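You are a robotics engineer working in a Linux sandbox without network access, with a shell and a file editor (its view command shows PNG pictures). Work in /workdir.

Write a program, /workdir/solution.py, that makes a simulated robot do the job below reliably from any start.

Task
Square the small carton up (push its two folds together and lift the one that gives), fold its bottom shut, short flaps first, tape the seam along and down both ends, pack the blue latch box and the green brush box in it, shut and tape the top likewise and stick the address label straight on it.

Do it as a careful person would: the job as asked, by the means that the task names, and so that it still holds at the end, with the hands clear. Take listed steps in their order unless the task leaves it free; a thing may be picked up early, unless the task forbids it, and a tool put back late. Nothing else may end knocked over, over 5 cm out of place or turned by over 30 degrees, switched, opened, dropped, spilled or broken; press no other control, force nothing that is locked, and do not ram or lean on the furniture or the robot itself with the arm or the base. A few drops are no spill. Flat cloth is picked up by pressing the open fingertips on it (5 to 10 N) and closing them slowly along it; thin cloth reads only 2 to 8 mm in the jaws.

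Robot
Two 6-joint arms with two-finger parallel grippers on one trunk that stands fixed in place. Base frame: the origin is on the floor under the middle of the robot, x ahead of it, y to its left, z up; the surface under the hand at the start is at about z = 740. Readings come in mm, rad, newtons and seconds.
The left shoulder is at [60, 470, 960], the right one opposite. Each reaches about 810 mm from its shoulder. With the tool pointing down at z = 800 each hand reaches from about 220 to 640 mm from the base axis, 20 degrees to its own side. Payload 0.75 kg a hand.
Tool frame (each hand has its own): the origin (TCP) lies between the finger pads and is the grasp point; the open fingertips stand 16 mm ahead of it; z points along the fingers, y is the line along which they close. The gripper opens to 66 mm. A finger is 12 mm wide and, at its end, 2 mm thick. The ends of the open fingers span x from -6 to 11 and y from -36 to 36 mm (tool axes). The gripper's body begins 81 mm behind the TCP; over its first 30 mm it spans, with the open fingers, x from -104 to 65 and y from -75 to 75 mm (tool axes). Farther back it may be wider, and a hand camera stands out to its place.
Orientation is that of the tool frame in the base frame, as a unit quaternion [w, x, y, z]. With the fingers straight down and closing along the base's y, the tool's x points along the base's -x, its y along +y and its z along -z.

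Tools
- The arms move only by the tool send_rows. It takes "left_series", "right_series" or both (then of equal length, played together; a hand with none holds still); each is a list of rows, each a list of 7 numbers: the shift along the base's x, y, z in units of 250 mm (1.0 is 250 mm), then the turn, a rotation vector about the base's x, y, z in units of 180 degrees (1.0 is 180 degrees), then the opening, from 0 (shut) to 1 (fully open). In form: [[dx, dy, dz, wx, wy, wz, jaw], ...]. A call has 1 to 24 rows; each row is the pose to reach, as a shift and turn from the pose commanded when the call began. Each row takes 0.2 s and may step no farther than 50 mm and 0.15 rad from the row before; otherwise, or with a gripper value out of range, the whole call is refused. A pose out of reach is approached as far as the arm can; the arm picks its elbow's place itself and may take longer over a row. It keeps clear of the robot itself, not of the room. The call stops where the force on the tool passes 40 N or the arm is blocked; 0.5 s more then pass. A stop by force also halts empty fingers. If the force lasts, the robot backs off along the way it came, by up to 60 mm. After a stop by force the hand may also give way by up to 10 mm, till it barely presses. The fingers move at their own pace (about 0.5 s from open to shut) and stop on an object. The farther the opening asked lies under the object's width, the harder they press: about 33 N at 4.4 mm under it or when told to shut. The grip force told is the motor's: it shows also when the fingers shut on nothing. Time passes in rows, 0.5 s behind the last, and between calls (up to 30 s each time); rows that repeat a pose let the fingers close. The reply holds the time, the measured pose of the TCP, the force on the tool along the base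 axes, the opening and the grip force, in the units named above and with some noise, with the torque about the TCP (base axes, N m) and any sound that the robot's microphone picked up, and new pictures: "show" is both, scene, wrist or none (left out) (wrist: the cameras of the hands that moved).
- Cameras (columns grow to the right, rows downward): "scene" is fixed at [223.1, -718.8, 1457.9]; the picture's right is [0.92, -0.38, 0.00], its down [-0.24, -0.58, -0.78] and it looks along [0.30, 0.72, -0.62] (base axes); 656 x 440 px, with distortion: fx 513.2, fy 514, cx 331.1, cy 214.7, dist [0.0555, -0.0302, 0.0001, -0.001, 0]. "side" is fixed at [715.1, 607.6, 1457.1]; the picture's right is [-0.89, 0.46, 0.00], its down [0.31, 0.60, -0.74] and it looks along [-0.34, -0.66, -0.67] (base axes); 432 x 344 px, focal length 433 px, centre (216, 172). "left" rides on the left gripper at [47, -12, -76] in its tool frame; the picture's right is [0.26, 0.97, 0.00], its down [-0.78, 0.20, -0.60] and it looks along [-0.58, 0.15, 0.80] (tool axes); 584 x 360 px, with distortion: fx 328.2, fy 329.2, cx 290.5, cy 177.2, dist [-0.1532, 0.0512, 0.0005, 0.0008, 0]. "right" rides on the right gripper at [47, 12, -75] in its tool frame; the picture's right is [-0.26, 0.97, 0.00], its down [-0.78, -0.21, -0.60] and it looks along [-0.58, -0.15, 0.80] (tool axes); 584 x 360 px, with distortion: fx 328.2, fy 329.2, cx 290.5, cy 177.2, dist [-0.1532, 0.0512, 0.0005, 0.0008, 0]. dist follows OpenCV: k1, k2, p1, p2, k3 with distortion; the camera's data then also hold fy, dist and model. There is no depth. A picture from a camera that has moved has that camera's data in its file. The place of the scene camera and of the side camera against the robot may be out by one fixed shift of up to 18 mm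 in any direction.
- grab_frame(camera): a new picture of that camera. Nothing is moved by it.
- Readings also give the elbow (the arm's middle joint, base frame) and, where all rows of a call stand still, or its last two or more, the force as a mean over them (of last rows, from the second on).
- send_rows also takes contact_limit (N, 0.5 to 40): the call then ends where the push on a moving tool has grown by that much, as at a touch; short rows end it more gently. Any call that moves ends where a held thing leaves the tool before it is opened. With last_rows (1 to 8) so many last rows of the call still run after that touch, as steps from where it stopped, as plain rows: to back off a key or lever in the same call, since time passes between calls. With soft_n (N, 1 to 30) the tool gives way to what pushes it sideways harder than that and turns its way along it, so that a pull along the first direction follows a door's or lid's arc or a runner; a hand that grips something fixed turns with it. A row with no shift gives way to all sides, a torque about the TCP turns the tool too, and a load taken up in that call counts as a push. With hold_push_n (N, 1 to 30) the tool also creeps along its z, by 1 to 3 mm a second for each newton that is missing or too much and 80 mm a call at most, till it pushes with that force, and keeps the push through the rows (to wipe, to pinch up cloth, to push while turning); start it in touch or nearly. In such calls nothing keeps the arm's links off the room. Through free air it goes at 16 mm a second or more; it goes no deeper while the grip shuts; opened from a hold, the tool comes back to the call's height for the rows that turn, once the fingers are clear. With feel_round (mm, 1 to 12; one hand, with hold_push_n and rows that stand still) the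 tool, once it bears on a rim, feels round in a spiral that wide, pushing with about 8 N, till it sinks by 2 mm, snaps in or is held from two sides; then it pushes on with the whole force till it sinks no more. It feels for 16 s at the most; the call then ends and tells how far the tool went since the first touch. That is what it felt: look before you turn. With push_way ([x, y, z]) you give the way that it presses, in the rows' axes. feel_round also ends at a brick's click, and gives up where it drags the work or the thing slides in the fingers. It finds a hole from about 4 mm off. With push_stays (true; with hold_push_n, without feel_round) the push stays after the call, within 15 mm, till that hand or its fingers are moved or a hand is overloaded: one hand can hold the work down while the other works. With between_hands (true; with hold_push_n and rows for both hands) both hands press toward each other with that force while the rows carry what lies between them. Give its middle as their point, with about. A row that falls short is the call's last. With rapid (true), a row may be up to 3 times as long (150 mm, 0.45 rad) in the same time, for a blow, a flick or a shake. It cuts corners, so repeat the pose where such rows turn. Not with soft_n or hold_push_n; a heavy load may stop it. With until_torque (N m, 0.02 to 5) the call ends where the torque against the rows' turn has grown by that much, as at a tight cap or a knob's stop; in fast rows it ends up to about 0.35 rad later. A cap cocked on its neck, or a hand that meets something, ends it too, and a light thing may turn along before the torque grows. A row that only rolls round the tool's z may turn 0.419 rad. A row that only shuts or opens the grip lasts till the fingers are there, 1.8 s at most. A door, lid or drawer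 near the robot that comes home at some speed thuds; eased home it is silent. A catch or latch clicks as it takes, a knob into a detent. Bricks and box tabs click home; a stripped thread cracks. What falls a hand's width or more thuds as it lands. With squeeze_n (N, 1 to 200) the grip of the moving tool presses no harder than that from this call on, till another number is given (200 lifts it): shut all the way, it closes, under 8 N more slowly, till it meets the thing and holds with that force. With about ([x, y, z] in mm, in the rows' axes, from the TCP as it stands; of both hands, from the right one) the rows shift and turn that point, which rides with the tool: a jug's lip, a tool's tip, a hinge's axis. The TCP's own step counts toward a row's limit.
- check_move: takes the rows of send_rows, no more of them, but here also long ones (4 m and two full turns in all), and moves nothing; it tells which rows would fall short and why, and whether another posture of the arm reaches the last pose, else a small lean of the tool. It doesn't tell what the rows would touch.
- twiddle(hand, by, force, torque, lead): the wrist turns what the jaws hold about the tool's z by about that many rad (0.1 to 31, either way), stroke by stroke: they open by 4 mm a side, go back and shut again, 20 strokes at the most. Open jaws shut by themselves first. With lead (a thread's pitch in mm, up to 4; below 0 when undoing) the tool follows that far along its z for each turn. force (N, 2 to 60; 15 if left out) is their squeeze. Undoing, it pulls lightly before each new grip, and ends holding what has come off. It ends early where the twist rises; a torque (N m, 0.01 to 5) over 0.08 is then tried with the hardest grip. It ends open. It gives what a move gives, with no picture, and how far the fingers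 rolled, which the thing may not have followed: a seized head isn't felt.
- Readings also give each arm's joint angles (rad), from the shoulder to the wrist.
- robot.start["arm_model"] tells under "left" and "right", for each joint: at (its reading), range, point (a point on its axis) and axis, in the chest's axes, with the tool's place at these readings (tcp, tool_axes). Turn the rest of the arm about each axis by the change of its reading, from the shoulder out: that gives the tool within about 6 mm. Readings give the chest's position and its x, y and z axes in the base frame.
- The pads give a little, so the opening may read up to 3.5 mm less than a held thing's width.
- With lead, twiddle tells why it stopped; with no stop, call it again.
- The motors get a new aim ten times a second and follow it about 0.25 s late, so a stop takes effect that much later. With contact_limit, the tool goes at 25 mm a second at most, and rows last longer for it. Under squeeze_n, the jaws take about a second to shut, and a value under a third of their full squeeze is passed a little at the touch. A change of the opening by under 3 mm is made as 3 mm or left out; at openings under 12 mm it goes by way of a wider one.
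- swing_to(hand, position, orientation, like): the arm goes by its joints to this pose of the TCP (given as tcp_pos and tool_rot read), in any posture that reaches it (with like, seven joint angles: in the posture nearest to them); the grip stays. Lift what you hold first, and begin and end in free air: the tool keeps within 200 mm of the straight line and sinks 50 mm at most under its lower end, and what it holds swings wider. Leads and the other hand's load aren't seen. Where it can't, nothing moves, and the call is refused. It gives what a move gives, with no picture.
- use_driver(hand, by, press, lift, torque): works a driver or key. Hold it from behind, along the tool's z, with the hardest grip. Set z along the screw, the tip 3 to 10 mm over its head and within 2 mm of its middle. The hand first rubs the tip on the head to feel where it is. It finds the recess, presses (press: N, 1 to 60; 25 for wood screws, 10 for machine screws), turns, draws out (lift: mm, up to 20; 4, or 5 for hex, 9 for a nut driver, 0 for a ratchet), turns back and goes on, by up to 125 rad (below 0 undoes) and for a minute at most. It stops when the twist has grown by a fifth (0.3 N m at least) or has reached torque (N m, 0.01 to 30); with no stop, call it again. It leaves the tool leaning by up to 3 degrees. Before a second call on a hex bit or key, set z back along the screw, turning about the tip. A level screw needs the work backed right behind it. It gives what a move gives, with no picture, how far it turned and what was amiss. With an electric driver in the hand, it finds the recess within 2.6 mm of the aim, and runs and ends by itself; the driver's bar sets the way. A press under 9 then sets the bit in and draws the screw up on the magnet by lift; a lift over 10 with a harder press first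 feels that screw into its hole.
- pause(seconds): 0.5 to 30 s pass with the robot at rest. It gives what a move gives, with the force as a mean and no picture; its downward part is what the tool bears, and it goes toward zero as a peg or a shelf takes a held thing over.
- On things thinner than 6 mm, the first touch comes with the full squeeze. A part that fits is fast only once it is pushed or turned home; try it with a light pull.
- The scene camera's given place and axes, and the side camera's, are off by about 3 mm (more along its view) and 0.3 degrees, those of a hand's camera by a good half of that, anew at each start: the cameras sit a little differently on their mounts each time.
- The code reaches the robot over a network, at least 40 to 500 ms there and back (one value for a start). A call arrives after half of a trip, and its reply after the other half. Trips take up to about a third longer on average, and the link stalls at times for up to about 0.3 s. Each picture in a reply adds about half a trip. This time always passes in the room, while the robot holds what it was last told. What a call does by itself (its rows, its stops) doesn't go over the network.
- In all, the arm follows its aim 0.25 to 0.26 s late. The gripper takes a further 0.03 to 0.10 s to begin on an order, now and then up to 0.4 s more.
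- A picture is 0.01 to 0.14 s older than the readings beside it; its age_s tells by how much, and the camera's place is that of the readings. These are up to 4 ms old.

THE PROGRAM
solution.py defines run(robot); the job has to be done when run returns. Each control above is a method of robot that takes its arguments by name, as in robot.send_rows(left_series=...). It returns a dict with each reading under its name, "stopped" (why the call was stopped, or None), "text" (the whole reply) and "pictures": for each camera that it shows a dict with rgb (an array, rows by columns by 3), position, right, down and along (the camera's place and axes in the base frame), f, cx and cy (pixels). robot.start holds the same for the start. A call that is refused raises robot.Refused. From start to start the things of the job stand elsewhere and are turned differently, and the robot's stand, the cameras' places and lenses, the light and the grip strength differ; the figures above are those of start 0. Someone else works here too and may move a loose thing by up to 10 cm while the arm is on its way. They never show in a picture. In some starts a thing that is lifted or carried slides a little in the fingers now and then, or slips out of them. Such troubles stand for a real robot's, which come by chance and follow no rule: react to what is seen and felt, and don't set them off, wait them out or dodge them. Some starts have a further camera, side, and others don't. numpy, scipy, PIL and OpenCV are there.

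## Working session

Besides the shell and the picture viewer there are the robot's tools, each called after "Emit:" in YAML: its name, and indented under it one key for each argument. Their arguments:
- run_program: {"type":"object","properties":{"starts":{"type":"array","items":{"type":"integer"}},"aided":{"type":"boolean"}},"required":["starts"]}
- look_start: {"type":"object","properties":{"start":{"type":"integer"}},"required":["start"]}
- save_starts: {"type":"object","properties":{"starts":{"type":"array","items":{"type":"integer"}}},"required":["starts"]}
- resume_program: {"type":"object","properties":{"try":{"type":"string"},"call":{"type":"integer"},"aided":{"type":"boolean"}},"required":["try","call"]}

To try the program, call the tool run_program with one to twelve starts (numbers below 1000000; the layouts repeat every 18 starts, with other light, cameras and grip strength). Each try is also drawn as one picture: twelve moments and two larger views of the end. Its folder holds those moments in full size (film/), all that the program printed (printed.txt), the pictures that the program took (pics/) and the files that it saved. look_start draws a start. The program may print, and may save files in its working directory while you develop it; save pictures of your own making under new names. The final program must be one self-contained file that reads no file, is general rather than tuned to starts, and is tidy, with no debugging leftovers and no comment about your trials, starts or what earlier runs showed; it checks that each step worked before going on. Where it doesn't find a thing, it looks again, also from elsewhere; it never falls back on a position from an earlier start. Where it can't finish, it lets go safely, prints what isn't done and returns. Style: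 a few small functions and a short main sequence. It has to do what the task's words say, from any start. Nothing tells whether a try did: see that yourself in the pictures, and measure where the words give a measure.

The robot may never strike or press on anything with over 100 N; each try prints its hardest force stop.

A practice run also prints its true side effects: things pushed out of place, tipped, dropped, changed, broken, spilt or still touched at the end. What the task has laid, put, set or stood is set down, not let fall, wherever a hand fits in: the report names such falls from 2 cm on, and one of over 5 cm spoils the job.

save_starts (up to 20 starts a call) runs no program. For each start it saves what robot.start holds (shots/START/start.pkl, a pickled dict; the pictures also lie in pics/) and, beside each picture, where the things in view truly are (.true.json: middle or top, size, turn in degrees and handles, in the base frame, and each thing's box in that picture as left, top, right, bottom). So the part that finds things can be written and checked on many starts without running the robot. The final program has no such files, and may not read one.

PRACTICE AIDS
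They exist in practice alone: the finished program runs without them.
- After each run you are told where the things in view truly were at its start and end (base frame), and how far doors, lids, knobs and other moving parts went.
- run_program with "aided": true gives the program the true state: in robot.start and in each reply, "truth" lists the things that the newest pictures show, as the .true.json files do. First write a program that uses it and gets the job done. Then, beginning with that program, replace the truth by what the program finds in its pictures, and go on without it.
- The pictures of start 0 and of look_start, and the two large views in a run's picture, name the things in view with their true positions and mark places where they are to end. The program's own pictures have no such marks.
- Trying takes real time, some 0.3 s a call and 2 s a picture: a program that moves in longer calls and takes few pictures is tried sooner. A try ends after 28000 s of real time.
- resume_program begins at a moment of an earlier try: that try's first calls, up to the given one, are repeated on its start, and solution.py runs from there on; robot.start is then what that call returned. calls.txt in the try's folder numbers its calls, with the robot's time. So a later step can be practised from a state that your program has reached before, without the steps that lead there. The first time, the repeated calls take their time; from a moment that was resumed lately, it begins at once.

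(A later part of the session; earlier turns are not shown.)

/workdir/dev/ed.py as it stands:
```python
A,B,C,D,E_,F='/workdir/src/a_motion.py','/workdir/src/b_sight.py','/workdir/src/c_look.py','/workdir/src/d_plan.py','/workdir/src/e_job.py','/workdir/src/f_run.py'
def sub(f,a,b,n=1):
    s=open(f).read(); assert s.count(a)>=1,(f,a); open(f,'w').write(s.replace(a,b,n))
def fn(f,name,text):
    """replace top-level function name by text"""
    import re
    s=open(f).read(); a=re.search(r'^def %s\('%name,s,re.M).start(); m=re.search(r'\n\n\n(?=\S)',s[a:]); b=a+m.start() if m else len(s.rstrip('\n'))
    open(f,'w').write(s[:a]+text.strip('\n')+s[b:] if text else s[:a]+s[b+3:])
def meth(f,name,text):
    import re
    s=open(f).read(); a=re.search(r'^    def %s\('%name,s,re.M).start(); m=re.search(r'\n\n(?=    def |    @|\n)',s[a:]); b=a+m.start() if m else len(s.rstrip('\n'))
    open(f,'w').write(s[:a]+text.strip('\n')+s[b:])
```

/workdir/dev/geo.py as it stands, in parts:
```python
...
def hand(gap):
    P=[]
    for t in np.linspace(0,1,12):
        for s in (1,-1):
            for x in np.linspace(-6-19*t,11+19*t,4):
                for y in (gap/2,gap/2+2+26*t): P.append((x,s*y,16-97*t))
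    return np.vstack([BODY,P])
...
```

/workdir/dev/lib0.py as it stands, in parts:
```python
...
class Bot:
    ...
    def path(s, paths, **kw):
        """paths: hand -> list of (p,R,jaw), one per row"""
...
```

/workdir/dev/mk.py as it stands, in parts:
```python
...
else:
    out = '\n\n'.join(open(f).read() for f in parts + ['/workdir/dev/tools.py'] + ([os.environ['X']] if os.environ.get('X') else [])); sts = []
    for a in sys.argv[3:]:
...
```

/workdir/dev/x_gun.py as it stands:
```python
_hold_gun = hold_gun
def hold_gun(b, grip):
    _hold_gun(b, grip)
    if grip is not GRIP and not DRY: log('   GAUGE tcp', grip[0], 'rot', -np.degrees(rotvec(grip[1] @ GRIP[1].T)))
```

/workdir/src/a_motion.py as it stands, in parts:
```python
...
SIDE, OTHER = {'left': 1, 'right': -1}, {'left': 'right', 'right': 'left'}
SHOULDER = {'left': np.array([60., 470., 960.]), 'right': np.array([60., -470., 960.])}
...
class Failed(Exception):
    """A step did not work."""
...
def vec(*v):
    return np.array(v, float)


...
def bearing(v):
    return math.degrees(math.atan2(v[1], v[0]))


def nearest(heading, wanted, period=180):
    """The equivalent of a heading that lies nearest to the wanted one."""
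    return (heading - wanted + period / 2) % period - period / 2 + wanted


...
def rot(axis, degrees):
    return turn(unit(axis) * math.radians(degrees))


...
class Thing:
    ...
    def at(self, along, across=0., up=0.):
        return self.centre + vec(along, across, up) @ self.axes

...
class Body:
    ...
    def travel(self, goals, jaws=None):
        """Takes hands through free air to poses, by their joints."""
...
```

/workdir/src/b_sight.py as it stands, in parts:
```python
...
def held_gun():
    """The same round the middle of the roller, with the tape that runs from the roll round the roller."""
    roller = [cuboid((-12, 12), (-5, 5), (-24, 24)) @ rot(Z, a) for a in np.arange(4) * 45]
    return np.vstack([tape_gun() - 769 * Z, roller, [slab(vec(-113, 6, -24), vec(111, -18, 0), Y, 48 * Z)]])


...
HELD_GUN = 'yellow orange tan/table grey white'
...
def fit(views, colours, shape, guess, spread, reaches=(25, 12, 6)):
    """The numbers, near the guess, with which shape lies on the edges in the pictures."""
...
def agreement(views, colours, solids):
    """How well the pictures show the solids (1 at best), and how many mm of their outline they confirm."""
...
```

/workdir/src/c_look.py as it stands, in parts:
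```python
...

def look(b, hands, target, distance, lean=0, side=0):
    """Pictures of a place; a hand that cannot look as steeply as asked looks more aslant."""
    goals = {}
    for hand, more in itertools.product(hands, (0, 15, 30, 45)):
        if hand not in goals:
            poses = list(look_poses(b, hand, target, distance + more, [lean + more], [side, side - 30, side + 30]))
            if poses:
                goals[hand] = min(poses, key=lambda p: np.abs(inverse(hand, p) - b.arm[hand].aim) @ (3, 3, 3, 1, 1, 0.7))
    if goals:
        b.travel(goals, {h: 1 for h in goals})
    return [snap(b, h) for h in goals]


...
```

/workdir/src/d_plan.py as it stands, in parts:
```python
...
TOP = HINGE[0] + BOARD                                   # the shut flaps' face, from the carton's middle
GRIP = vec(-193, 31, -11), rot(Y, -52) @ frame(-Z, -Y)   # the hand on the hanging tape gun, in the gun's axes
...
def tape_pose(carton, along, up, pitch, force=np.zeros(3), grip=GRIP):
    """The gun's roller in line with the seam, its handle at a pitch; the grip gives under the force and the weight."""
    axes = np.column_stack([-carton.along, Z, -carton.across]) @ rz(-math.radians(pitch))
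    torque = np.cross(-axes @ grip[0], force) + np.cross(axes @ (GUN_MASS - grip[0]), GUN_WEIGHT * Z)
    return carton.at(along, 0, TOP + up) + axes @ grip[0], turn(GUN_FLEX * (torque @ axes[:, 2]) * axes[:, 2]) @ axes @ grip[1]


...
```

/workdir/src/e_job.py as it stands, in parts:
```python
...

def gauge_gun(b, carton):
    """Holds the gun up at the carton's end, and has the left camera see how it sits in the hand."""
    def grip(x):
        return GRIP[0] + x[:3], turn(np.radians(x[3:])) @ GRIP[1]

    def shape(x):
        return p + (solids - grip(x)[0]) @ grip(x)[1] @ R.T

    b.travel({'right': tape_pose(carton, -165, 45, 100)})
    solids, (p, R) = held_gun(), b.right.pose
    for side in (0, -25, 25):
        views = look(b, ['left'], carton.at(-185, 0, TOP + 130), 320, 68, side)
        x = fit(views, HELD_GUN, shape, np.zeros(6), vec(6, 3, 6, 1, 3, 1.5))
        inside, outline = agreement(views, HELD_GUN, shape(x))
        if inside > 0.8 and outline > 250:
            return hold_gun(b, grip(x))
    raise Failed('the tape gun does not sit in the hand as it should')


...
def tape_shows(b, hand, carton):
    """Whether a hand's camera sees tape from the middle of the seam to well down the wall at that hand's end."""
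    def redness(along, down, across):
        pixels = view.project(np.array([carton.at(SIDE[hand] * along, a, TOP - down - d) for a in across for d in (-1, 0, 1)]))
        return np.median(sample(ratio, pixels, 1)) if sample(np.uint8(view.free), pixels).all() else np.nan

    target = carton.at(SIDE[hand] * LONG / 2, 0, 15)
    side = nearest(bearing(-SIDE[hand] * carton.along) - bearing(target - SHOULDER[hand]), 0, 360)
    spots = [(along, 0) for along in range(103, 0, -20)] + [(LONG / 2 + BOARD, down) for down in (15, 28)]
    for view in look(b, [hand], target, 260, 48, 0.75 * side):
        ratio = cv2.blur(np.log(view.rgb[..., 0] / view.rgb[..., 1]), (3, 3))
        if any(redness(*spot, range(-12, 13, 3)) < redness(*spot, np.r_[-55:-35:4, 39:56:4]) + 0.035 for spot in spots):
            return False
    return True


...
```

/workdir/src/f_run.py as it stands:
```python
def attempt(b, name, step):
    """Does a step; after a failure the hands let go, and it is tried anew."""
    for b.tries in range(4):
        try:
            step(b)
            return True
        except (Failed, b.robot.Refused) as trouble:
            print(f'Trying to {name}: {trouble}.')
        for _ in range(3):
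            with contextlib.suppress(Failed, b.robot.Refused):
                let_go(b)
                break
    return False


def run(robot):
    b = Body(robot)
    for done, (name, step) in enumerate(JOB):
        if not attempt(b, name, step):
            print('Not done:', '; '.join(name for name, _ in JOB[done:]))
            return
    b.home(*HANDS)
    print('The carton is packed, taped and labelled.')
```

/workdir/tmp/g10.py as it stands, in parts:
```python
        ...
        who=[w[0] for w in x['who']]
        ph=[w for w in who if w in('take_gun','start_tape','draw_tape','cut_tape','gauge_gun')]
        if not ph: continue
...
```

```bash
cd /workdir; cat dev/mk.py; python3 - <<'E'
import sys; sys.path.insert(0,'/workdir/dev')
from ed import *
fn(E_,'gauge_gun','''def gauge_gun(b, carton):
    """Holds the gun up at the carton's end, and has the left camera see along the seam how it sits in the hand."""
    def grip(x):
        return GRIP[0] + (x[0], 0, x[1]), rot(Y, x[2]) @ GRIP[1]

    def shape(x):
        return p + (solids - grip(x)[0]) @ grip(x)[1] @ R.T

    b.travel({'right': tape_pose(carton, -165, 45, 100)})
    solids, (p, R), target = held_gun(), b.right.pose, carton.at(-185, 0, TOP + 130)
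    for aside in (-9, -14, -4):
        views = look(b, ['left'], target, 320, 68, aside + side_toward('left', target, -carton.along), 0)
        x = fit(views, HELD_GUN, shape, np.zeros(3), vec(6, 4, 2.5)) if views else None
        if views and np.greater(agreement(views, HELD_GUN, shape(x)), (0.5, 200)).all():
            return hold_gun(b, grip(x))
    raise Failed('the tape gun does not sit in the hand as it should')
''')
sub(C,'''def look(b, hands, target, distance, lean=0, side=0):''','''def side_toward(hand, target, way):
    """How far from the line from its shoulder a hand must look at a target to look along a way."""
    return nearest(bearing(way) - bearing(target - SHOULDER[hand]), 0, 360)


def look(b, hands, target, distance, lean=0, side=0, slack=30):''')
sub(C,'[side, side - 30, side + 30]','{side, side - slack, side + slack}')
sub(E_,'''    side = nearest(bearing(-SIDE[hand] * carton.along) - bearing(target - SHOULDER[hand]), 0, 360)
''','''    side = side_toward(hand, target, -SIDE[hand] * carton.along)
''')
E
sed -i 's/{side, side - slack, side + slack}/[side, side - slack, side + slack]/' src/c_look.py
X=dev/x_gun.py python3 dev/mk.py 15 3 55:56:6 55:57:6 55:61:6 55:64:6 55:55:13 55:63:13 55:60:6 55:68:6; cat dev/all.sh
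```

```text
# usage: mk.py LAST TRIES [run:start:mark ...]      builds the practice program;   mk.py final   builds the real one
import sys, glob, base64, pickle, os, py_compile, zlib
parts = sorted(glob.glob('/workdir/src/[a-e]_*.py'))
if sys.argv[1] == 'final': out = '\n\n'.join(open(f).read() for f in parts + ['/workdir/src/f_run.py'])
else:
    out = '\n\n'.join(open(f).read() for f in parts + ['/workdir/dev/tools.py'] + ([os.environ['X']] if os.environ.get('X') else [])); sts = []
    for a in sys.argv[3:]:
        r, s, m = a.split(':'); d = '/workdir/runs/%03d_start%s' % (int(r), s); sts.append(pickle.load(open(d + '/mark_%s.pkl' % m, 'rb'))); print('resume', d.split('/')[-1], 'call', sts[-1]['n'])
    out += 'LAST, TRIES = %s, %s\nRESUME = %r\n' % (sys.argv[1], sys.argv[2], base64.b64encode(zlib.compress(pickle.dumps(sts))).decode() if sts else None)
open('/workdir/solution.py', 'w').write(out); py_compile.compile('/workdir/solution.py', doraise=True)
resume 055_start56 call 226
resume 055_start57 call 206
resume 055_start61 call 223
resume 055_start64 call 309
resume 055_start55 call 568
resume 055_start63 call 449
resume 055_start60 call 257
resume 055_start68 call 240
cd /workdir; timeout 560 python3 dev/fake.py $1 > tmp/d1.txt 2>&1 & timeout 560 python3 dev/fake.py $2 > tmp/d2.txt 2>&1; wait; cat tmp/d1.txt tmp/d2.txt
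```

```bash
cd /workdir; time bash dev/all.sh 0 2 2>&1 | tail -20
```

```text
0 1202 s, 415 calls W [ 370. -115.  137.] P [350. -35.] 6:put_back1537:rreach=4 8:turn_over1679:r tape gun=4 13:put_back1537:rreach=2 14:peel_label1710:l feeder=2
2 1202 s, 409 calls W [ 320. -115.  144.] P [320. -55.] 3:stand_up1386:rplinth=2 6:put_back1537:rreach=4 6:put_back1537:rq5=1 8:turn_over1684:lq4=1 8:turn_over1684:lq6=1 10:set_box1215:lreach=2 13:hold_down1567:lplinth=2 14:peel_label1710:r feeder=8 14:stick_label1748:lreach=4 14:stick_label1749:lreach=4
real	0m55.461s
user	1m22.609s
sys	0m0.423s
```

```bash
cd /workdir; X=dev/x_gun.py python3 dev/mk.py 15 3
```

```text
(no output)
```

Emit:
run_program:
  starts: [72,73,74,75,76,77,78,79,80,81]
  aided: true

```text
start 72: the program ran to its end; ended at 1657 s after 643 calls; force stops 0; side effects: none; picture: runs/056_start72/film.png
truly, at the start (base frame, mm): blue latch box middle [537.0, 101.0, 760.0], turned -81.0 degrees; small carton inside top [242.0, 14.0, 818.0], turned -87.0 degrees; green brush box middle [317.0, 254.0, 756.0], turned -62.0 degrees; address label middle [548.0, 232.0, 815.0], turned -72.0 degrees; small carton left wall middle [285.0, 51.0, 748.0], turned to 2.0 degrees (shut 90.0, open 0.0); small carton left bottom flap middle [200.0, 46.0, 748.0], turned to 0.0 degrees (shut 90.0, open 0.0); small carton back wall middle [295.0, -134.0, 751.0], turned to 178.0 degrees (shut 90.0, open 0.0); small carton front bottom flap middle [198.0, 11.0, 742.0], turned to 0.0 degrees (shut 90.0, open 0.0); small carton left top flap middle [370.0, 56.0, 748.0], turned to 0.0 degrees (shut 90.0, open 0.0); small carton front top flap middle [375.0, 21.0, 742.0], turned to 0.0 degrees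 (shut 90.0, open 0.0); small carton back bottom flap middle [207.0, -139.0, 751.0], turned to 0.0 degrees (shut 90.0, open 0.0); small carton back top flap middle [384.0, -129.0, 751.0], turned to 0.0 degrees (shut 90.0, open 0.0); label feeder middle [573.0, 240.0, 777.0], turned -72.0 degrees; small carton right wall middle [297.0, -169.0, 744.0], turned to 2.0 degrees (shut 90.0, open 0.0); small carton right bottom flap middle [212.0, -173.0, 744.0], turned to -0.0 degrees (shut 90.0, open 0.0); small carton right top flap middle [382.0, -164.0, 744.0], turned to -0.0 degrees (shut 90.0, open 0.0)
truly, at the end (base frame, mm): small carton middle [321.0, -167.0, 792.0], turned 133.0 degrees; blue latch box middle [400.0, -87.0, 767.0], turned -138.0 degrees; green brush box middle [346.0, -132.0, 763.0], turned 42.0 degrees; address label middle [548.0, 232.0, 815.0], turned -72.0 degrees; small carton front top flap middle [342.0, -147.0, 868.0], turned to 49.5 degrees (shut 90.0, open 0.0); yellow tape gun middle [428.0, -469.0, 769.0], turned 33.0 degrees; small carton left top flap middle [424.0, -167.0, 835.0], turned to 96.7 degrees (shut 90.0, open 0.0); small carton left wall middle [452.0, -193.0, 792.0], turned to 87.5 degrees (shut 90.0, open 0.0); small carton back top flap middle [408.0, -76.0, 869.0], turned to 47.7 degrees (shut 90.0, open 0.0); small carton left bottom flap middle [424.0, -167.0, 745.0], turned to 89.7 degrees (shut 90.0, open 0.0); small carton front bottom flap middle [349.0, -141.0, 742.0], turned to 90.0 degrees (shut 90.0, open 0.0); small carton right top flap middle [325.0, -57.0, 837.0], turned to 93.5 degrees (shut 90.0, open 0.0); label feeder middle [573.0, 240.0, 777.0], turned -72.0 degrees; small carton back wall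 middle [428.0, -57.0, 792.0], turned to 92.5 degrees (shut 90.0, open 0.0); small carton right wall middle [298.0, -31.0, 792.0], turned to 87.5 degrees (shut 90.0, open 0.0); small carton back bottom flap middle [401.0, -83.0, 742.0], turned to 90.0 degrees (shut 90.0, open 0.0)
truly, parts that move: small carton left wall turns from 90 (shut) to 0 (open) degrees: 2 at the start, 2 to 135 on the way, 87.5 at the end; small carton left bottom flap turns from 90 (shut) to 0 (open) degrees: 0 at the start, 0 to 167.2 on the way, 89.7 at the end; small carton back wall turns from 90 (shut) to 0 (open) degrees: 178 at the start, 45 to 178 on the way, 92.5 at the end; small carton front bottom flap turns from 90 (shut) to 0 (open) degrees: 0 at the start, -66.5 to 90.5 on the way, 90 at the end; small carton left top flap turns from 90 (shut) to 0 (open) degrees: 0 at the start, 0 to 165.5 on the way, 96.7 at the end; small carton front top flap turns from 90 (shut) to 0 (open) degrees: 0 at the start, -69.2 to 90.3 on the way, 49.5 at the end; small carton back bottom flap turns from 90 (shut) to 0 (open) degrees: 0 at the start, -68.6 to 90.4 on the way, 90 at the end; small carton back top flap turns from 90 (shut) to 0 (open) degrees: 0 at the start, -66.8 to 88.1 on the way, 47.7 at the end

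start 73: the program ran to its end; ended at 1656 s after 596 calls; force stops 0; side effects: none; picture: runs/056_start73/film.png
truly, at the start (base frame, mm): small carton middle [438.0, -84.0, 742.0], turned -119.0 degrees; blue latch box middle [360.0, 152.0, 760.0], turned 55.0 degrees; small carton inside top [399.0, -62.0, 818.0], turned -119.0 degrees; green brush box middle [539.0, 93.0, 756.0], turned 82.0 degrees; address label middle [484.0, 229.0, 815.0], turned -72.0 degrees; label feeder middle [509.0, 237.0, 777.0], turned -72.0 degrees; small carton back bottom flap middle [288.0, -172.0, 751.0], turned to 0.0 degrees (shut 90.0, open 0.0); small carton front bottom flap middle [361.0, -41.0, 742.0], turned to 0.0 degrees (shut 90.0, open 0.0); small carton back wall middle [366.0, -215.0, 751.0], turned to 178.0 degrees (shut 90.0, open 0.0); small carton left bottom flap middle [381.0, -12.0, 748.0], turned to 0.0 degrees (shut 90.0, open 0.0); small carton right bottom flap middle [275.0, -205.0, 744.0], turned to -0.0 degrees (shut 90.0, open 0.0); small carton left wall middle [455.0, -53.0, 748.0], turned to 2.0 degrees (shut 90.0, open 0.0); small carton right wall middle [349.0, -246.0, 744.0], turned to 2.0 degrees (shut 90.0, open 0.0); small carton back top flap middle [444.0, -258.0, 751.0], turned to 0.0 degrees (shut 90.0, open 0.0); small carton front top flap middle [516.0, -127.0, 742.0], turned to 0.0 degrees (shut 90.0, open 0.0); small carton left top flap middle [530.0, -94.0, 748.0], turned to 0.0 degrees (shut 90.0, open 0.0)
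truly, at the end (base frame, mm): small carton middle [323.0, -160.0, 793.0], turned 134.0 degrees; blue latch box middle [401.0, -79.0, 767.0], turned 42.0 degrees; small carton inside top [379.0, -107.0, 748.0], turned 134.0 degrees; green brush box middle [348.0, -125.0, 763.0], turned 43.0 degrees; address label middle [403.0, -81.0, 845.0], turned -135.0 degrees; small carton front top flap middle [351.0, -134.0, 843.0], turned to 90.1 degrees (shut 90.0, open 0.0); small carton left top flap middle [427.0, -160.0, 836.0], turned to 94.3 degrees (shut 90.0, open 0.0); small carton left wall middle [454.0, -186.0, 792.0], turned to 87.8 degrees (shut 90.0, open 0.0); label feeder middle [509.0, 237.0, 777.0], turned -72.0 degrees; yellow tape gun middle [464.0, -514.0, 769.0], turned -6.0 degrees; small carton back top flap middle [403.0, -77.0, 843.0], turned to 90.3 degrees (shut 90.0, open 0.0); small carton left bottom flap middle [427.0, -160.0, 746.0], turned to 89.7 degrees (shut 90.0, open 0.0); small carton front bottom flap middle [351.0, -134.0, 742.0], turned to 89.9 degrees (shut 90.0, open 0.0); small carton right top flap middle [327.0, -51.0, 836.0], turned to 94.5 degrees (shut 90.0, open 0.0); small carton back wall middle [431.0, -50.0, 792.0], turned to 92.2 degrees (shut 90.0, open 0.0); small carton right wall middle [300.0, -24.0, 792.0], turned to 87.8 degrees (shut 90.0, open 0.0)
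truly, parts that move: small carton back bottom flap turns from 90 (shut) to 0 (open) degrees: 0 at the start, -67.3 to 90.5 on the way, 89.9 at the end; small carton front bottom flap turns from 90 (shut) to 0 (open) degrees: 0 at the start, -65.8 to 90.5 on the way, 89.9 at the end; small carton back wall turns from 90 (shut) to 0 (open) degrees: 178 at the start, 45 to 178 on the way, 92.2 at the end; small carton left bottom flap turns from 90 (shut) to 0 (open) degrees: 0 at the start, 0 to 162.9 on the way, 89.7 at the end; small carton right bottom flap turns from 90 (shut) to 0 (open) degrees: -0 at the start, -4.4 to 161 on the way, 89.7 at the end; small carton left wall turns from 90 (shut) to 0 (open) degrees: 2 at the start, 2 to 135 on the way, 87.8 at the end; small carton right wall turns from 90 (shut) to 0 (open) degrees: 2 at the start, 2 to 135 on the way, 87.8 at the end; small carton back top flap turns from 90 (shut) to 0 (open) degrees: 0 at the start, -67.3 to 90.5 on the way, 90.3 at the end
solution.py:1816: UserWarning: Optimal rotation is not uniquely or poorly defined for the given sets of vectors.
  R = Rotation.align_vectors(P - P.mean(0), A - A.mean(0))[0].as_matrix()

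start 74: the program ran to its end; ended at 1602 s after 607 calls; force stops 0; side effects: none; picture: runs/056_start74/film.png
truly, at the start (base frame, mm): small carton middle [437.0, -281.0, 742.0], turned -90.0 degrees; blue latch box middle [279.0, -82.0, 760.0], turned -36.0 degrees; small carton inside top [393.0, -281.0, 818.0], turned -90.0 degrees; green brush box middle [351.0, 115.0, 756.0], turned 119.0 degrees; address label middle [537.0, -43.0, 815.0], turned -59.0 degrees; small carton back bottom flap middle [349.0, -431.0, 751.0], turned to 0.0 degrees (shut 90.0, open 0.0); small carton front bottom flap middle [349.0, -281.0, 742.0], turned to 0.0 degrees (shut 90.0, open 0.0); small carton back wall middle [438.0, -431.0, 751.0], turned to 178.0 degrees (shut 90.0, open 0.0); small carton left bottom flap middle [352.0, -246.0, 748.0], turned to 0.0 degrees (shut 90.0, open 0.0); small carton right bottom flap middle [353.0, -466.0, 744.0], turned to -0.0 degrees (shut 90.0, open 0.0); small carton left wall middle [437.0, -246.0, 748.0], turned to 2.0 degrees (shut 90.0, open 0.0); small carton right wall middle [438.0, -466.0, 744.0], turned to 2.0 degrees (shut 90.0, open 0.0); small carton back top flap middle [527.0, -430.0, 751.0], turned to 0.0 degrees (shut 90.0, open 0.0); small carton front top flap middle [526.0, -280.0, 742.0], turned to 0.0 degrees (shut 90.0, open 0.0); small carton left top flap middle [522.0, -245.0, 748.0], turned to 0.0 degrees (shut 90.0, open 0.0); small carton right top flap middle [523.0, -465.0, 744.0], turned to -0.0 degrees (shut 90.0, open 0.0)
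truly, at the end (base frame, mm): small carton middle [278.0, -178.0, 793.0], turned 140.0 degrees; blue latch box middle [348.0, -86.0, 767.0], turned -132.0 degrees; small carton inside top [327.0, -119.0, 748.0], turned 140.0 degrees; green brush box middle [300.0, -139.0, 763.0], turned -130.0 degrees; address label middle [293.0, -138.0, 845.0], turned 51.0 degrees; small carton front top flap middle [302.0, -149.0, 843.0], turned to 90.3 degrees (shut 90.0, open 0.0); small carton left top flap middle [381.0, -166.0, 837.0], turned to 94.0 degrees (shut 90.0, open 0.0); small carton left wall middle [411.0, -189.0, 792.0], turned to 87.7 degrees (shut 90.0, open 0.0); small carton back top flap middle [347.0, -86.0, 843.0], turned to 90.0 degrees (shut 90.0, open 0.0); small carton left bottom flap middle [381.0, -166.0, 746.0], turned to 89.7 degrees (shut 90.0, open 0.0); small carton front bottom flap middle [302.0, -149.0, 742.0], turned to 89.9 degrees (shut 90.0, open 0.0); small carton right top flap middle [269.0, -69.0, 837.0], turned to 93.3 degrees (shut 90.0, open 0.0); small carton back wall middle [372.0, -57.0, 792.0], turned to 92.3 degrees (shut 90.0, open 0.0); small carton back bottom flap middle [347.0, -86.0, 742.0], turned to 89.9 degrees (shut 90.0, open 0.0); small carton right wall middle [239.0, -46.0, 792.0], turned to 87.7 degrees (shut 90.0, open 0.0)
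truly, parts that move: small carton back bottom flap turns from 90 (shut) to 0 (open) degrees: 0 at the start, -68.6 to 90.4 on the way, 89.9 at the end; small carton front bottom flap turns from 90 (shut) to 0 (open) degrees: 0 at the start, -66.7 to 90.5 on the way, 89.9 at the end; small carton back wall turns from 90 (shut) to 0 (open) degrees: 178 at the start, 45 to 178 on the way, 92.3 at the end; small carton left bottom flap turns from 90 (shut) to 0 (open) degrees: 0 at the start, 0 to 162.3 on the way, 89.7 at the end; small carton right bottom flap turns from 90 (shut) to 0 (open) degrees: -0 at the start, -4.9 to 161.8 on the way, 89.7 at the end; small carton left wall turns from 90 (shut) to 0 (open) degrees: 2 at the start, 2 to 135 on the way, 87.7 at the end; small carton right wall turns from 90 (shut) to 0 (open) degrees: 2 at the start, 2 to 135 on the way, 87.7 at the end; small carton back top flap turns from 90 (shut) to 0 (open) degrees: 0 at the start, -66.5 to 90.4 on the way, 90 at the end

start 75: the program ran to its end; ended at 1410 s after 573 calls; force stops 0; side effects: none; picture: runs/056_start75/film.png
truly, at the start (base frame, mm): small carton middle [392.0, -154.0, 742.0], turned -72.0 degrees; blue latch box middle [308.0, 186.0, 760.0], turned 28.0 degrees; small carton inside top [350.0, -168.0, 818.0], turned -72.0 degrees; green brush box middle [289.0, 360.0, 756.0], turned -15.0 degrees; address label middle [469.0, 244.0, 815.0], turned -83.0 degrees; small carton left wall middle [381.0, -121.0, 748.0], turned to 2.0 degrees (shut 90.0, open 0.0); label feeder middle [495.0, 247.0, 777.0], turned -83.0 degrees; small carton left bottom flap middle [301.0, -147.0, 748.0], turned to 0.0 degrees (shut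 90.0, open 0.0); small carton front bottom flap middle [308.0, -182.0, 742.0], turned to 0.0 degrees (shut 90.0, open 0.0); small carton left top flap middle [462.0, -94.0, 748.0], turned to 0.0 degrees (shut 90.0, open 0.0); small carton front top flap middle [477.0, -126.0, 742.0], turned to 0.0 degrees (shut 90.0, open 0.0); small carton back wall middle [440.0, -296.0, 751.0], turned to 178.0 degrees (shut 90.0, open 0.0); small carton back bottom flap middle [355.0, -324.0, 751.0], turned to 0.0 degrees (shut 90.0, open 0.0); small carton back top flap middle [524.0, -268.0, 751.0], turned to 0.0 degrees (shut 90.0, open 0.0); small carton right wall middle [451.0, -330.0, 744.0], turned to 2.0 degrees (shut 90.0, open 0.0); small carton right bottom flap middle [370.0, -356.0, 744.0], turned to -0.0 degrees (shut 90.0, open 0.0)
truly, at the end (base frame, mm): small carton middle [320.0, -164.0, 793.0], turned 134.0 degrees; blue latch box middle [396.0, -83.0, 767.0], turned 43.0 degrees; small carton inside top [375.0, -111.0, 748.0], turned 134.0 degrees; green brush box middle [346.0, -131.0, 763.0], turned 43.0 degrees; address label middle [401.0, -85.0, 845.0], turned -135.0 degrees; small carton front top flap middle [347.0, -138.0, 843.0], turned to 90.2 degrees (shut 90.0, open 0.0); small carton left top flap middle [424.0, -163.0, 836.0], turned to 95.5 degrees (shut 90.0, open 0.0); small carton left wall middle [452.0, -189.0, 792.0], turned to 88.2 degrees (shut 90.0, open 0.0); label feeder middle [495.0, 246.0, 777.0], turned -83.0 degrees; yellow tape gun middle [464.0, -496.0, 769.0], turned 4.0 degrees; small carton back top flap middle [400.0, -81.0, 843.0], turned to 90.4 degrees (shut 90.0, open 0.0); small carton left bottom flap middle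 [424.0, -163.0, 746.0], turned to 89.7 degrees (shut 90.0, open 0.0); small carton front bottom flap middle [347.0, -138.0, 742.0], turned to 89.9 degrees (shut 90.0, open 0.0); small carton right top flap middle [323.0, -56.0, 837.0], turned to 93.1 degrees (shut 90.0, open 0.0); small carton back wall middle [427.0, -54.0, 792.0], turned to 91.8 degrees (shut 90.0, open 0.0); small carton right wall middle [295.0, -29.0, 792.0], turned to 88.2 degrees (shut 90.0, open 0.0)
truly, parts that move: small carton left wall turns from 90 (shut) to 0 (open) degrees: 2 at the start, 2 to 135 on the way, 88.2 at the end; small carton left bottom flap turns from 90 (shut) to 0 (open) degrees: 0 at the start, 0 to 165.7 on the way, 89.7 at the end; small carton front bottom flap turns from 90 (shut) to 0 (open) degrees: 0 at the start, -67.2 to 90.5 on the way, 89.9 at the end; small carton left top flap turns from 90 (shut) to 0 (open) degrees: 0 at the start, 0 to 165.4 on the way, 95.5 at the end; small carton front top flap turns from 90 (shut) to 0 (open) degrees: 0 at the start, -67.9 to 90.5 on the way, 90.2 at the end; small carton back wall turns from 90 (shut) to 0 (open) degrees: 178 at the start, 45 to 178 on the way, 91.8 at the end; small carton back bottom flap turns from 90 (shut) to 0 (open) degrees: 0 at the start, -68.1 to 90.5 on the way, 89.9 at the end; small carton back top flap turns from 90 (shut) to 0 (open) degrees: 0 at the start, -67 to 90.5 on the way, 90.4 at the end

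start 76: the program ran to its end; ended at 1411 s after 582 calls; force stops 0; side effects: none; picture: runs/056_start76/film.png
truly, at the start (base frame, mm): blue latch box middle [407.0, -3.0, 760.0], turned 99.0 degrees; small carton inside top [512.0, -216.0, 818.0], turned -115.0 degrees; green brush box middle [372.0, 112.0, 756.0], turned 62.0 degrees; address label middle [562.0, 137.0, 815.0], turned -95.0 degrees; small carton back bottom flap middle [409.0, -334.0, 751.0], turned to 0.0 degrees (shut 90.0, open 0.0); small carton back wall middle [490.0, -371.0, 751.0], turned to 178.0 degrees (shut 90.0, open 0.0); small carton right bottom flap middle [398.0, -367.0, 744.0], turned to -0.0 degrees (shut 90.0, open 0.0); small carton right wall middle [475.0, -403.0, 744.0], turned to 2.0 degrees (shut 90.0, open 0.0); small carton front bottom flap middle [472.0, -198.0, 742.0], turned to 0.0 degrees (shut 90.0, open 0.0); small carton back top flap middle [570.0, -408.0, 751.0], turned to 0.0 degrees (shut 90.0, open 0.0); small carton right top flap middle [552.0, -439.0, 744.0], turned to -0.0 degrees (shut 90.0, open 0.0); small carton left bottom flap middle [490.0, -167.0, 748.0], turned to 0.0 degrees (shut 90.0, open 0.0); small carton left wall middle [567.0, -203.0, 748.0], turned to 2.0 degrees (shut 90.0, open 0.0); label feeder middle [588.0, 135.0, 777.0], turned -95.0 degrees; small carton front top flap middle [633.0, -272.0, 742.0], turned to 0.0 degrees (shut 90.0, open 0.0); small carton left top flap middle [644.0, -239.0, 748.0], turned to 0.0 degrees (shut 90.0, open 0.0)
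truly, at the end (base frame, mm): small carton middle [341.0, -162.0, 792.0], turned 133.0 degrees; blue latch box middle [420.0, -84.0, 767.0], turned 42.0 degrees; small carton inside top [398.0, -110.0, 748.0], turned 133.0 degrees; green brush box middle [369.0, -130.0, 763.0], turned 42.0 degrees; address label middle [424.0, -88.0, 845.0], turned -137.0 degrees; small carton front top flap middle [370.0, -137.0, 843.0], turned to 90.1 degrees (shut 90.0, open 0.0); small carton left top flap middle [445.0, -163.0, 836.0], turned to 94.6 degrees (shut 90.0, open 0.0); small carton left wall middle [472.0, -190.0, 792.0], turned to 87.5 degrees (shut 90.0, open 0.0); small carton back top flap middle [422.0, -79.0, 843.0], turned to 90.4 degrees (shut 90.0, open 0.0); small carton front bottom flap middle [369.0, -137.0, 742.0], turned to 90.0 degrees (shut 90.0, open 0.0); small carton left bottom flap middle [445.0, -163.0, 745.0], turned to 89.7 degrees (shut 90.0, open 0.0); small carton back wall middle [450.0, -54.0, 792.0], turned to 92.5 degrees (shut 90.0, open 0.0); small carton back bottom flap middle [422.0, -80.0, 742.0], turned to 90.0 degrees (shut 90.0, open 0.0); yellow tape gun middle [529.0, -635.0, 769.0], turned 21.0 degrees; label feeder middle [588.0, 135.0, 777.0], turned -95.0 degrees
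truly, parts that move: small carton back bottom flap turns from 90 (shut) to 0 (open) degrees: 0 at the start, -68.1 to 90.4 on the way, 90 at the end; small carton back wall turns from 90 (shut) to 0 (open) degrees: 178 at the start, 45 to 178 on the way, 92.5 at the end; small carton right bottom flap turns from 90 (shut) to 0 (open) degrees: -0 at the start, -4.1 to 162.1 on the way, 89.7 at the end; small carton right wall turns from 90 (shut) to 0 (open) degrees: 2 at the start, 2 to 135 on the way, 87.5 at the end; small carton front bottom flap turns from 90 (shut) to 0 (open) degrees: 0 at the start, -67.1 to 90.4 on the way, 90 at the end; small carton back top flap turns from 90 (shut) to 0 (open) degrees: 0 at the start, -67 to 90.4 on the way, 90.4 at the end; small carton right top flap turns from 90 (shut) to 0 (open) degrees: -0 at the start, -3.9 to 161.6 on the way, 93.6 at the end; small carton left bottom flap turns from 90 (shut) to 0 (open) degrees: 0 at the start, 0 to 162 on the way, 89.7 at the end
solution.py:1816: UserWarning: Optimal rotation is not uniquely or poorly defined for the given sets of vectors.
  R = Rotation.align_vectors(P - P.mean(0), A - A.mean(0))[0].as_matrix()

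start 77: the program ran to its end; ended at 1478 s after 611 calls; force stops 0; side effects: none; picture: runs/056_start77/film.png
truly, at the start (base frame, mm): small carton middle [435.0, -81.0, 742.0], turned -98.0 degrees; blue latch box middle [351.0, 107.0, 760.0], turned 63.0 degrees; small carton inside top [391.0, -75.0, 818.0], turned -98.0 degrees; green brush box middle [364.0, 261.0, 756.0], turned 37.0 degrees; address label middle [586.0, 214.0, 815.0], turned -84.0 degrees; small carton back bottom flap middle [326.0, -218.0, 751.0], turned to 0.0 degrees (shut 90.0, open 0.0); small carton front bottom flap middle [347.0, -69.0, 742.0], turned to 0.0 degrees (shut 90.0, open 0.0); small carton left bottom flap middle [355.0, -35.0, 748.0], turned to 0.0 degrees (shut 90.0, open 0.0); small carton back wall middle [414.0, -230.0, 751.0], turned to 178.0 degrees (shut 90.0, open 0.0); small carton left wall middle [440.0, -47.0, 748.0], turned to 2.0 degrees (shut 90.0, open 0.0); small carton back top flap middle [502.0, -242.0, 751.0], turned to 0.0 degrees (shut 90.0, open 0.0); small carton front top flap middle [523.0, -94.0, 742.0], turned to 0.0 degrees (shut 90.0, open 0.0); small carton left top flap middle [524.0, -58.0, 748.0], turned to 0.0 degrees (shut 90.0, open 0.0); label feeder middle [611.0, 216.0, 777.0], turned -84.0 degrees
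truly, at the end (base frame, mm): small carton middle [328.0, -162.0, 792.0], turned 135.0 degrees; blue latch box middle [403.0, -79.0, 767.0], turned -134.0 degrees; small carton inside top [382.0, -108.0, 748.0], turned 135.0 degrees; address label middle [405.0, -87.0, 845.0], turned -134.0 degrees; yellow tape gun middle [390.0, -384.0, 767.0], turned 39.0 degrees; small carton front top flap middle [355.0, -135.0, 843.0], turned to 90.1 degrees (shut 90.0, open 0.0); small carton left top flap middle [432.0, -158.0, 837.0], turned to 93.9 degrees (shut 90.0, open 0.0); small carton left wall middle [460.0, -184.0, 792.0], turned to 88.1 degrees (shut 90.0, open 0.0); small carton back top flap middle [405.0, -77.0, 843.0], turned to 90.5 degrees (shut 90.0, open 0.0); small carton front bottom flap middle [355.0, -135.0, 742.0], turned to 90.0 degrees (shut 90.0, open 0.0); small carton right top flap middle [328.0, -53.0, 836.0], turned to 94.5 degrees (shut 90.0, open 0.0); small carton left bottom flap middle [432.0, -158.0, 745.0], turned to 89.7 degrees (shut 90.0, open 0.0); small carton right wall middle [300.0, -27.0, 792.0], turned to 88.1 degrees (shut 90.0, open 0.0); small carton back wall middle [432.0, -50.0, 792.0], turned to 91.9 degrees (shut 90.0, open 0.0); small carton back bottom flap middle [405.0, -77.0, 742.0], turned to 90.0 degrees (shut 90.0, open 0.0); label feeder middle [613.0, 217.0, 777.0], turned -83.0 degrees
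truly, parts that move: small carton back bottom flap turns from 90 (shut) to 0 (open) degrees: 0 at the start, -68.3 to 90.5 on the way, 90 at the end; small carton front bottom flap turns from 90 (shut) to 0 (open) degrees: 0 at the start, -66.1 to 90.5 on the way, 90 at the end; small carton left bottom flap turns from 90 (shut) to 0 (open) degrees: 0 at the start, 0 to 164.2 on the way, 89.7 at the end; small carton back wall turns from 90 (shut) to 0 (open) degrees: 178 at the start, 45 to 178 on the way, 91.9 at the end; small carton left wall turns from 90 (shut) to 0 (open) degrees: 2 at the start, 2 to 135 on the way, 88.1 at the end; small carton back top flap turns from 90 (shut) to 0 (open) degrees: 0 at the start, -66.4 to 90.5 on the way, 90.5 at the end; small carton front top flap turns from 90 (shut) to 0 (open) degrees: 0 at the start, -67.6 to 90.5 on the way, 90.1 at the end; small carton left top flap turns from 90 (shut) to 0 (open) degrees: 0 at the start, 0 to 163.6 on the way, 93.9 at the end

start 78: the program ran to its end; ended at 1825 s after 753 calls; force stops 0; side effects: none; picture: runs/056_start78/film.png
truly, at the start (base frame, mm): small carton middle [375.0, -117.0, 742.0], turned -64.0 degrees; blue latch box middle [442.0, 82.0, 760.0], turned -79.0 degrees; small carton inside top [334.0, -136.0, 818.0], turned -64.0 degrees; green brush box middle [310.0, 111.0, 756.0], turned 170.0 degrees; address label middle [581.0, 147.0, 815.0], turned -83.0 degrees; small carton left bottom flap middle [283.0, -122.0, 748.0], turned to 0.0 degrees (shut 90.0, open 0.0); small carton left wall middle [359.0, -85.0, 748.0], turned to 2.0 degrees (shut 90.0, open 0.0); small carton front bottom flap middle [295.0, -155.0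, 742.0], turned to 0.0 degrees (shut 90.0, open 0.0); small carton left top flap middle [436.0, -48.0, 748.0], turned to 0.0 degrees (shut 90.0, open 0.0); small carton back bottom flap middle [360.0, -290.0, 751.0], turned to 0.0 degrees (shut 90.0, open 0.0); small carton back wall middle [440.0, -251.0, 751.0], turned to 178.0 degrees (shut 90.0, open 0.0); small carton front top flap middle [454.0, -78.0, 742.0], turned to 0.0 degrees (shut 90.0, open 0.0); small carton right bottom flap middle [379.0, -320.0, 744.0], turned to -0.0 degrees (shut 90.0, open 0.0); small carton right wall middle [456.0, -283.0, 744.0], turned to 2.0 degrees (shut 90.0, open 0.0); small carton back top flap middle [520.0, -212.0, 751.0], turned to 0.0 degrees (shut 90.0, open 0.0); small carton right top flap middle [532.0, -246.0, 744.0], turned to -0.0 degrees (shut 90.0, open 0.0)
truly, at the end (base frame, mm): small carton middle [350.0, -167.0, 793.0], turned 137.0 degrees; blue latch box middle [422.0, -84.0, 767.0], turned -132.0 degrees; small carton inside top [402.0, -111.0, 748.0], turned 137.0 degrees; green brush box middle [377.0, -136.0, 763.0], turned -134.0 degrees; address label middle [424.0, -87.0, 845.0], turned -133.0 degrees; small carton front top flap middle [376.0, -139.0, 843.0], turned to 90.1 degrees (shut 90.0, open 0.0); small carton left top flap middle [454.0, -160.0, 836.0], turned to 94.7 degrees (shut 90.0, open 0.0); small carton left wall middle [483.0, -185.0, 792.0], turned to 88.0 degrees (shut 90.0, open 0.0); yellow tape gun middle [491.0, -548.0, 769.0], turned 17.0 degrees; small carton back top flap middle [425.0, -79.0, 843.0], turned to 90.4 degrees (shut 90.0, open 0.0); small carton right top flap middle [347.0, -58.0, 837.0], turned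 to 93.5 degrees (shut 90.0, open 0.0); small carton front bottom flap middle [376.0, -139.0, 742.0], turned to 89.9 degrees (shut 90.0, open 0.0); small carton left bottom flap middle [454.0, -160.0, 746.0], turned to 89.7 degrees (shut 90.0, open 0.0); small carton right wall middle [319.0, -33.0, 792.0], turned to 88.0 degrees (shut 90.0, open 0.0); small carton right bottom flap middle [347.0, -58.0, 746.0], turned to 89.7 degrees (shut 90.0, open 0.0); small carton back wall middle [451.0, -51.0, 792.0], turned to 92.0 degrees (shut 90.0, open 0.0)
truly, parts that move: small carton left bottom flap turns from 90 (shut) to 0 (open) degrees: 0 at the start, 0 to 165.4 on the way, 89.7 at the end; small carton left wall turns from 90 (shut) to 0 (open) degrees: 2 at the start, 2 to 135 on the way, 88 at the end; small carton front bottom flap turns from 90 (shut) to 0 (open) degrees: 0 at the start, -62 to 90.5 on the way, 89.9 at the end; small carton left top flap turns from 90 (shut) to 0 (open) degrees: 0 at the start, 0 to 163.9 on the way, 94.7 at the end; small carton back bottom flap turns from 90 (shut) to 0 (open) degrees: 0 at the start, -66.6 to 90.5 on the way, 89.9 at the end; small carton back wall turns from 90 (shut) to 0 (open) degrees: 178 at the start, 45 to 178 on the way, 92 at the end; small carton front top flap turns from 90 (shut) to 0 (open) degrees: 0 at the start, -67 to 90.5 on the way, 90.1 at the end; small carton right bottom flap turns from 90 (shut) to 0 (open) degrees: -0 at the start, -4.8 to 159.9 on the way, 89.7 at the end

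start 79: the program ran to its end; ended at 1574 s after 567 calls; force stops 0; side effects: none; picture: runs/056_start79/film.png
truly, at the start (base frame, mm): small carton middle [344.0, -228.0, 742.0], turned -85.0 degrees; blue latch box middle [321.0, -30.0, 760.0], turned 138.0 degrees; small carton inside top [300.0, -232.0, 818.0], turned -85.0 degrees; green brush box middle [317.0, 107.0, 756.0], turned 147.0 degrees; address label middle [446.0, 72.0, 815.0], turned -103.0 degrees; label feeder middle [472.0, 67.0, 777.0], turned -103.0 degrees; small carton back wall middle [356.0, -377.0, 751.0], turned to 178.0 degrees (shut 90.0, open 0.0); small carton back top flap middle [445.0, -370.0, 751.0], turned to 0.0 degrees (shut 90.0, open 0.0); small carton front top flap middle [433.0, -221.0, 742.0], turned to 0.0 degrees (shut 90.0, open 0.0); small carton left wall middle [341.0, -193.0, 748.0], turned to 2.0 degrees (shut 90.0, open 0.0); small carton left top flap middle [426.0, -186.0, 748.0], turned to 0.0 degrees (shut 90.0, open 0.0); small carton right wall middle [359.0, -413.0, 744.0], turned to 2.0 degrees (shut 90.0, open 0.0); small carton back bottom flap middle [268.0, -385.0, 751.0], turned to 0.0 degrees (shut 90.0, open 0.0); small carton front bottom flap middle [256.0, -235.0, 742.0], turned to 0.0 degrees (shut 90.0, open 0.0); small carton left bottom flap middle [257.0, -200.0, 748.0], turned to 0.0 degrees (shut 90.0, open 0.0); small carton right bottom flap middle [274.0, -419.0, 744.0], turned to -0.0 degrees (shut 90.0, open 0.0)
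truly, at the end (base frame, mm): small carton middle [283.0, -194.0, 793.0], turned 141.0 degrees; blue latch box middle [348.0, -98.0, 767.0], turned -134.0 degrees; small carton inside top [331.0, -134.0, 748.0], turned 141.0 degrees; green brush box middle [304.0, -155.0, 762.0], turned -130.0 degrees; address label middle [354.0, -105.0, 845.0], turned -129.0 degrees; small carton front top flap middle [307.0, -164.0, 843.0], turned to 90.2 degrees (shut 90.0, open 0.0); small carton left top flap middle [386.0, -180.0, 836.0], turned to 95.5 degrees (shut 90.0, open 0.0); small carton left wall middle [417.0, -203.0, 793.0], turned to 88.1 degrees (shut 90.0, open 0.0); small carton back top flap middle [352.0, -101.0, 843.0], turned to 90.5 degrees (shut 90.0, open 0.0); small carton right top flap middle [273.0, -86.0, 836.0], turned to 94.1 degrees (shut 90.0, open 0.0); small carton left bottom flap middle [386.0, -180.0, 746.0], turned to 89.7 degrees (shut 90.0, open 0.0); small carton front bottom flap middle [307.0, -164.0, 742.0], turned to 89.9 degrees (shut 90.0, open 0.0); yellow tape gun middle [420.0, -586.0, 769.0], turned 21.0 degrees; small carton back wall middle [376.0, -71.0, 792.0], turned to 91.9 degrees (shut 90.0, open 0.0); small carton right wall middle [242.0, -63.0, 793.0], turned to 88.1 degrees (shut 90.0, open 0.0); small carton back bottom flap middle [352.0, -101.0, 742.0], turned to 89.9 degrees (shut 90.0, open 0.0)
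truly, parts that move: small carton back wall turns from 90 (shut) to 0 (open) degrees: 178 at the start, 45 to 178 on the way, 91.9 at the end; small carton back top flap turns from 90 (shut) to 0 (open) degrees: 0 at the start, -67.7 to 90.5 on the way, 90.5 at the end; small carton front top flap turns from 90 (shut) to 0 (open) degrees: 0 at the start, -68.9 to 90.5 on the way, 90.2 at the end; small carton left wall turns from 90 (shut) to 0 (open) degrees: 2 at the start, 2 to 135 on the way, 88.1 at the end; small carton left top flap turns from 90 (shut) to 0 (open) degrees: 0 at the start, 0 to 163.4 on the way, 95.5 at the end; small carton right wall turns from 90 (shut) to 0 (open) degrees: 2 at the start, 2 to 135 on the way, 88.1 at the end; small carton back bottom flap turns from 90 (shut) to 0 (open) degrees: 0 at the start, -69.2 to 90.5 on the way, 89.9 at the end; small carton front bottom flap turns from 90 (shut) to 0 (open) degrees: 0 at the start, -67.6 to 90.6 on the way, 89.9 at the end

start 80: the program ran to its end; ended at 2051 s after 732 calls; force stops 0; side effects: none; picture: runs/056_start80/film.png
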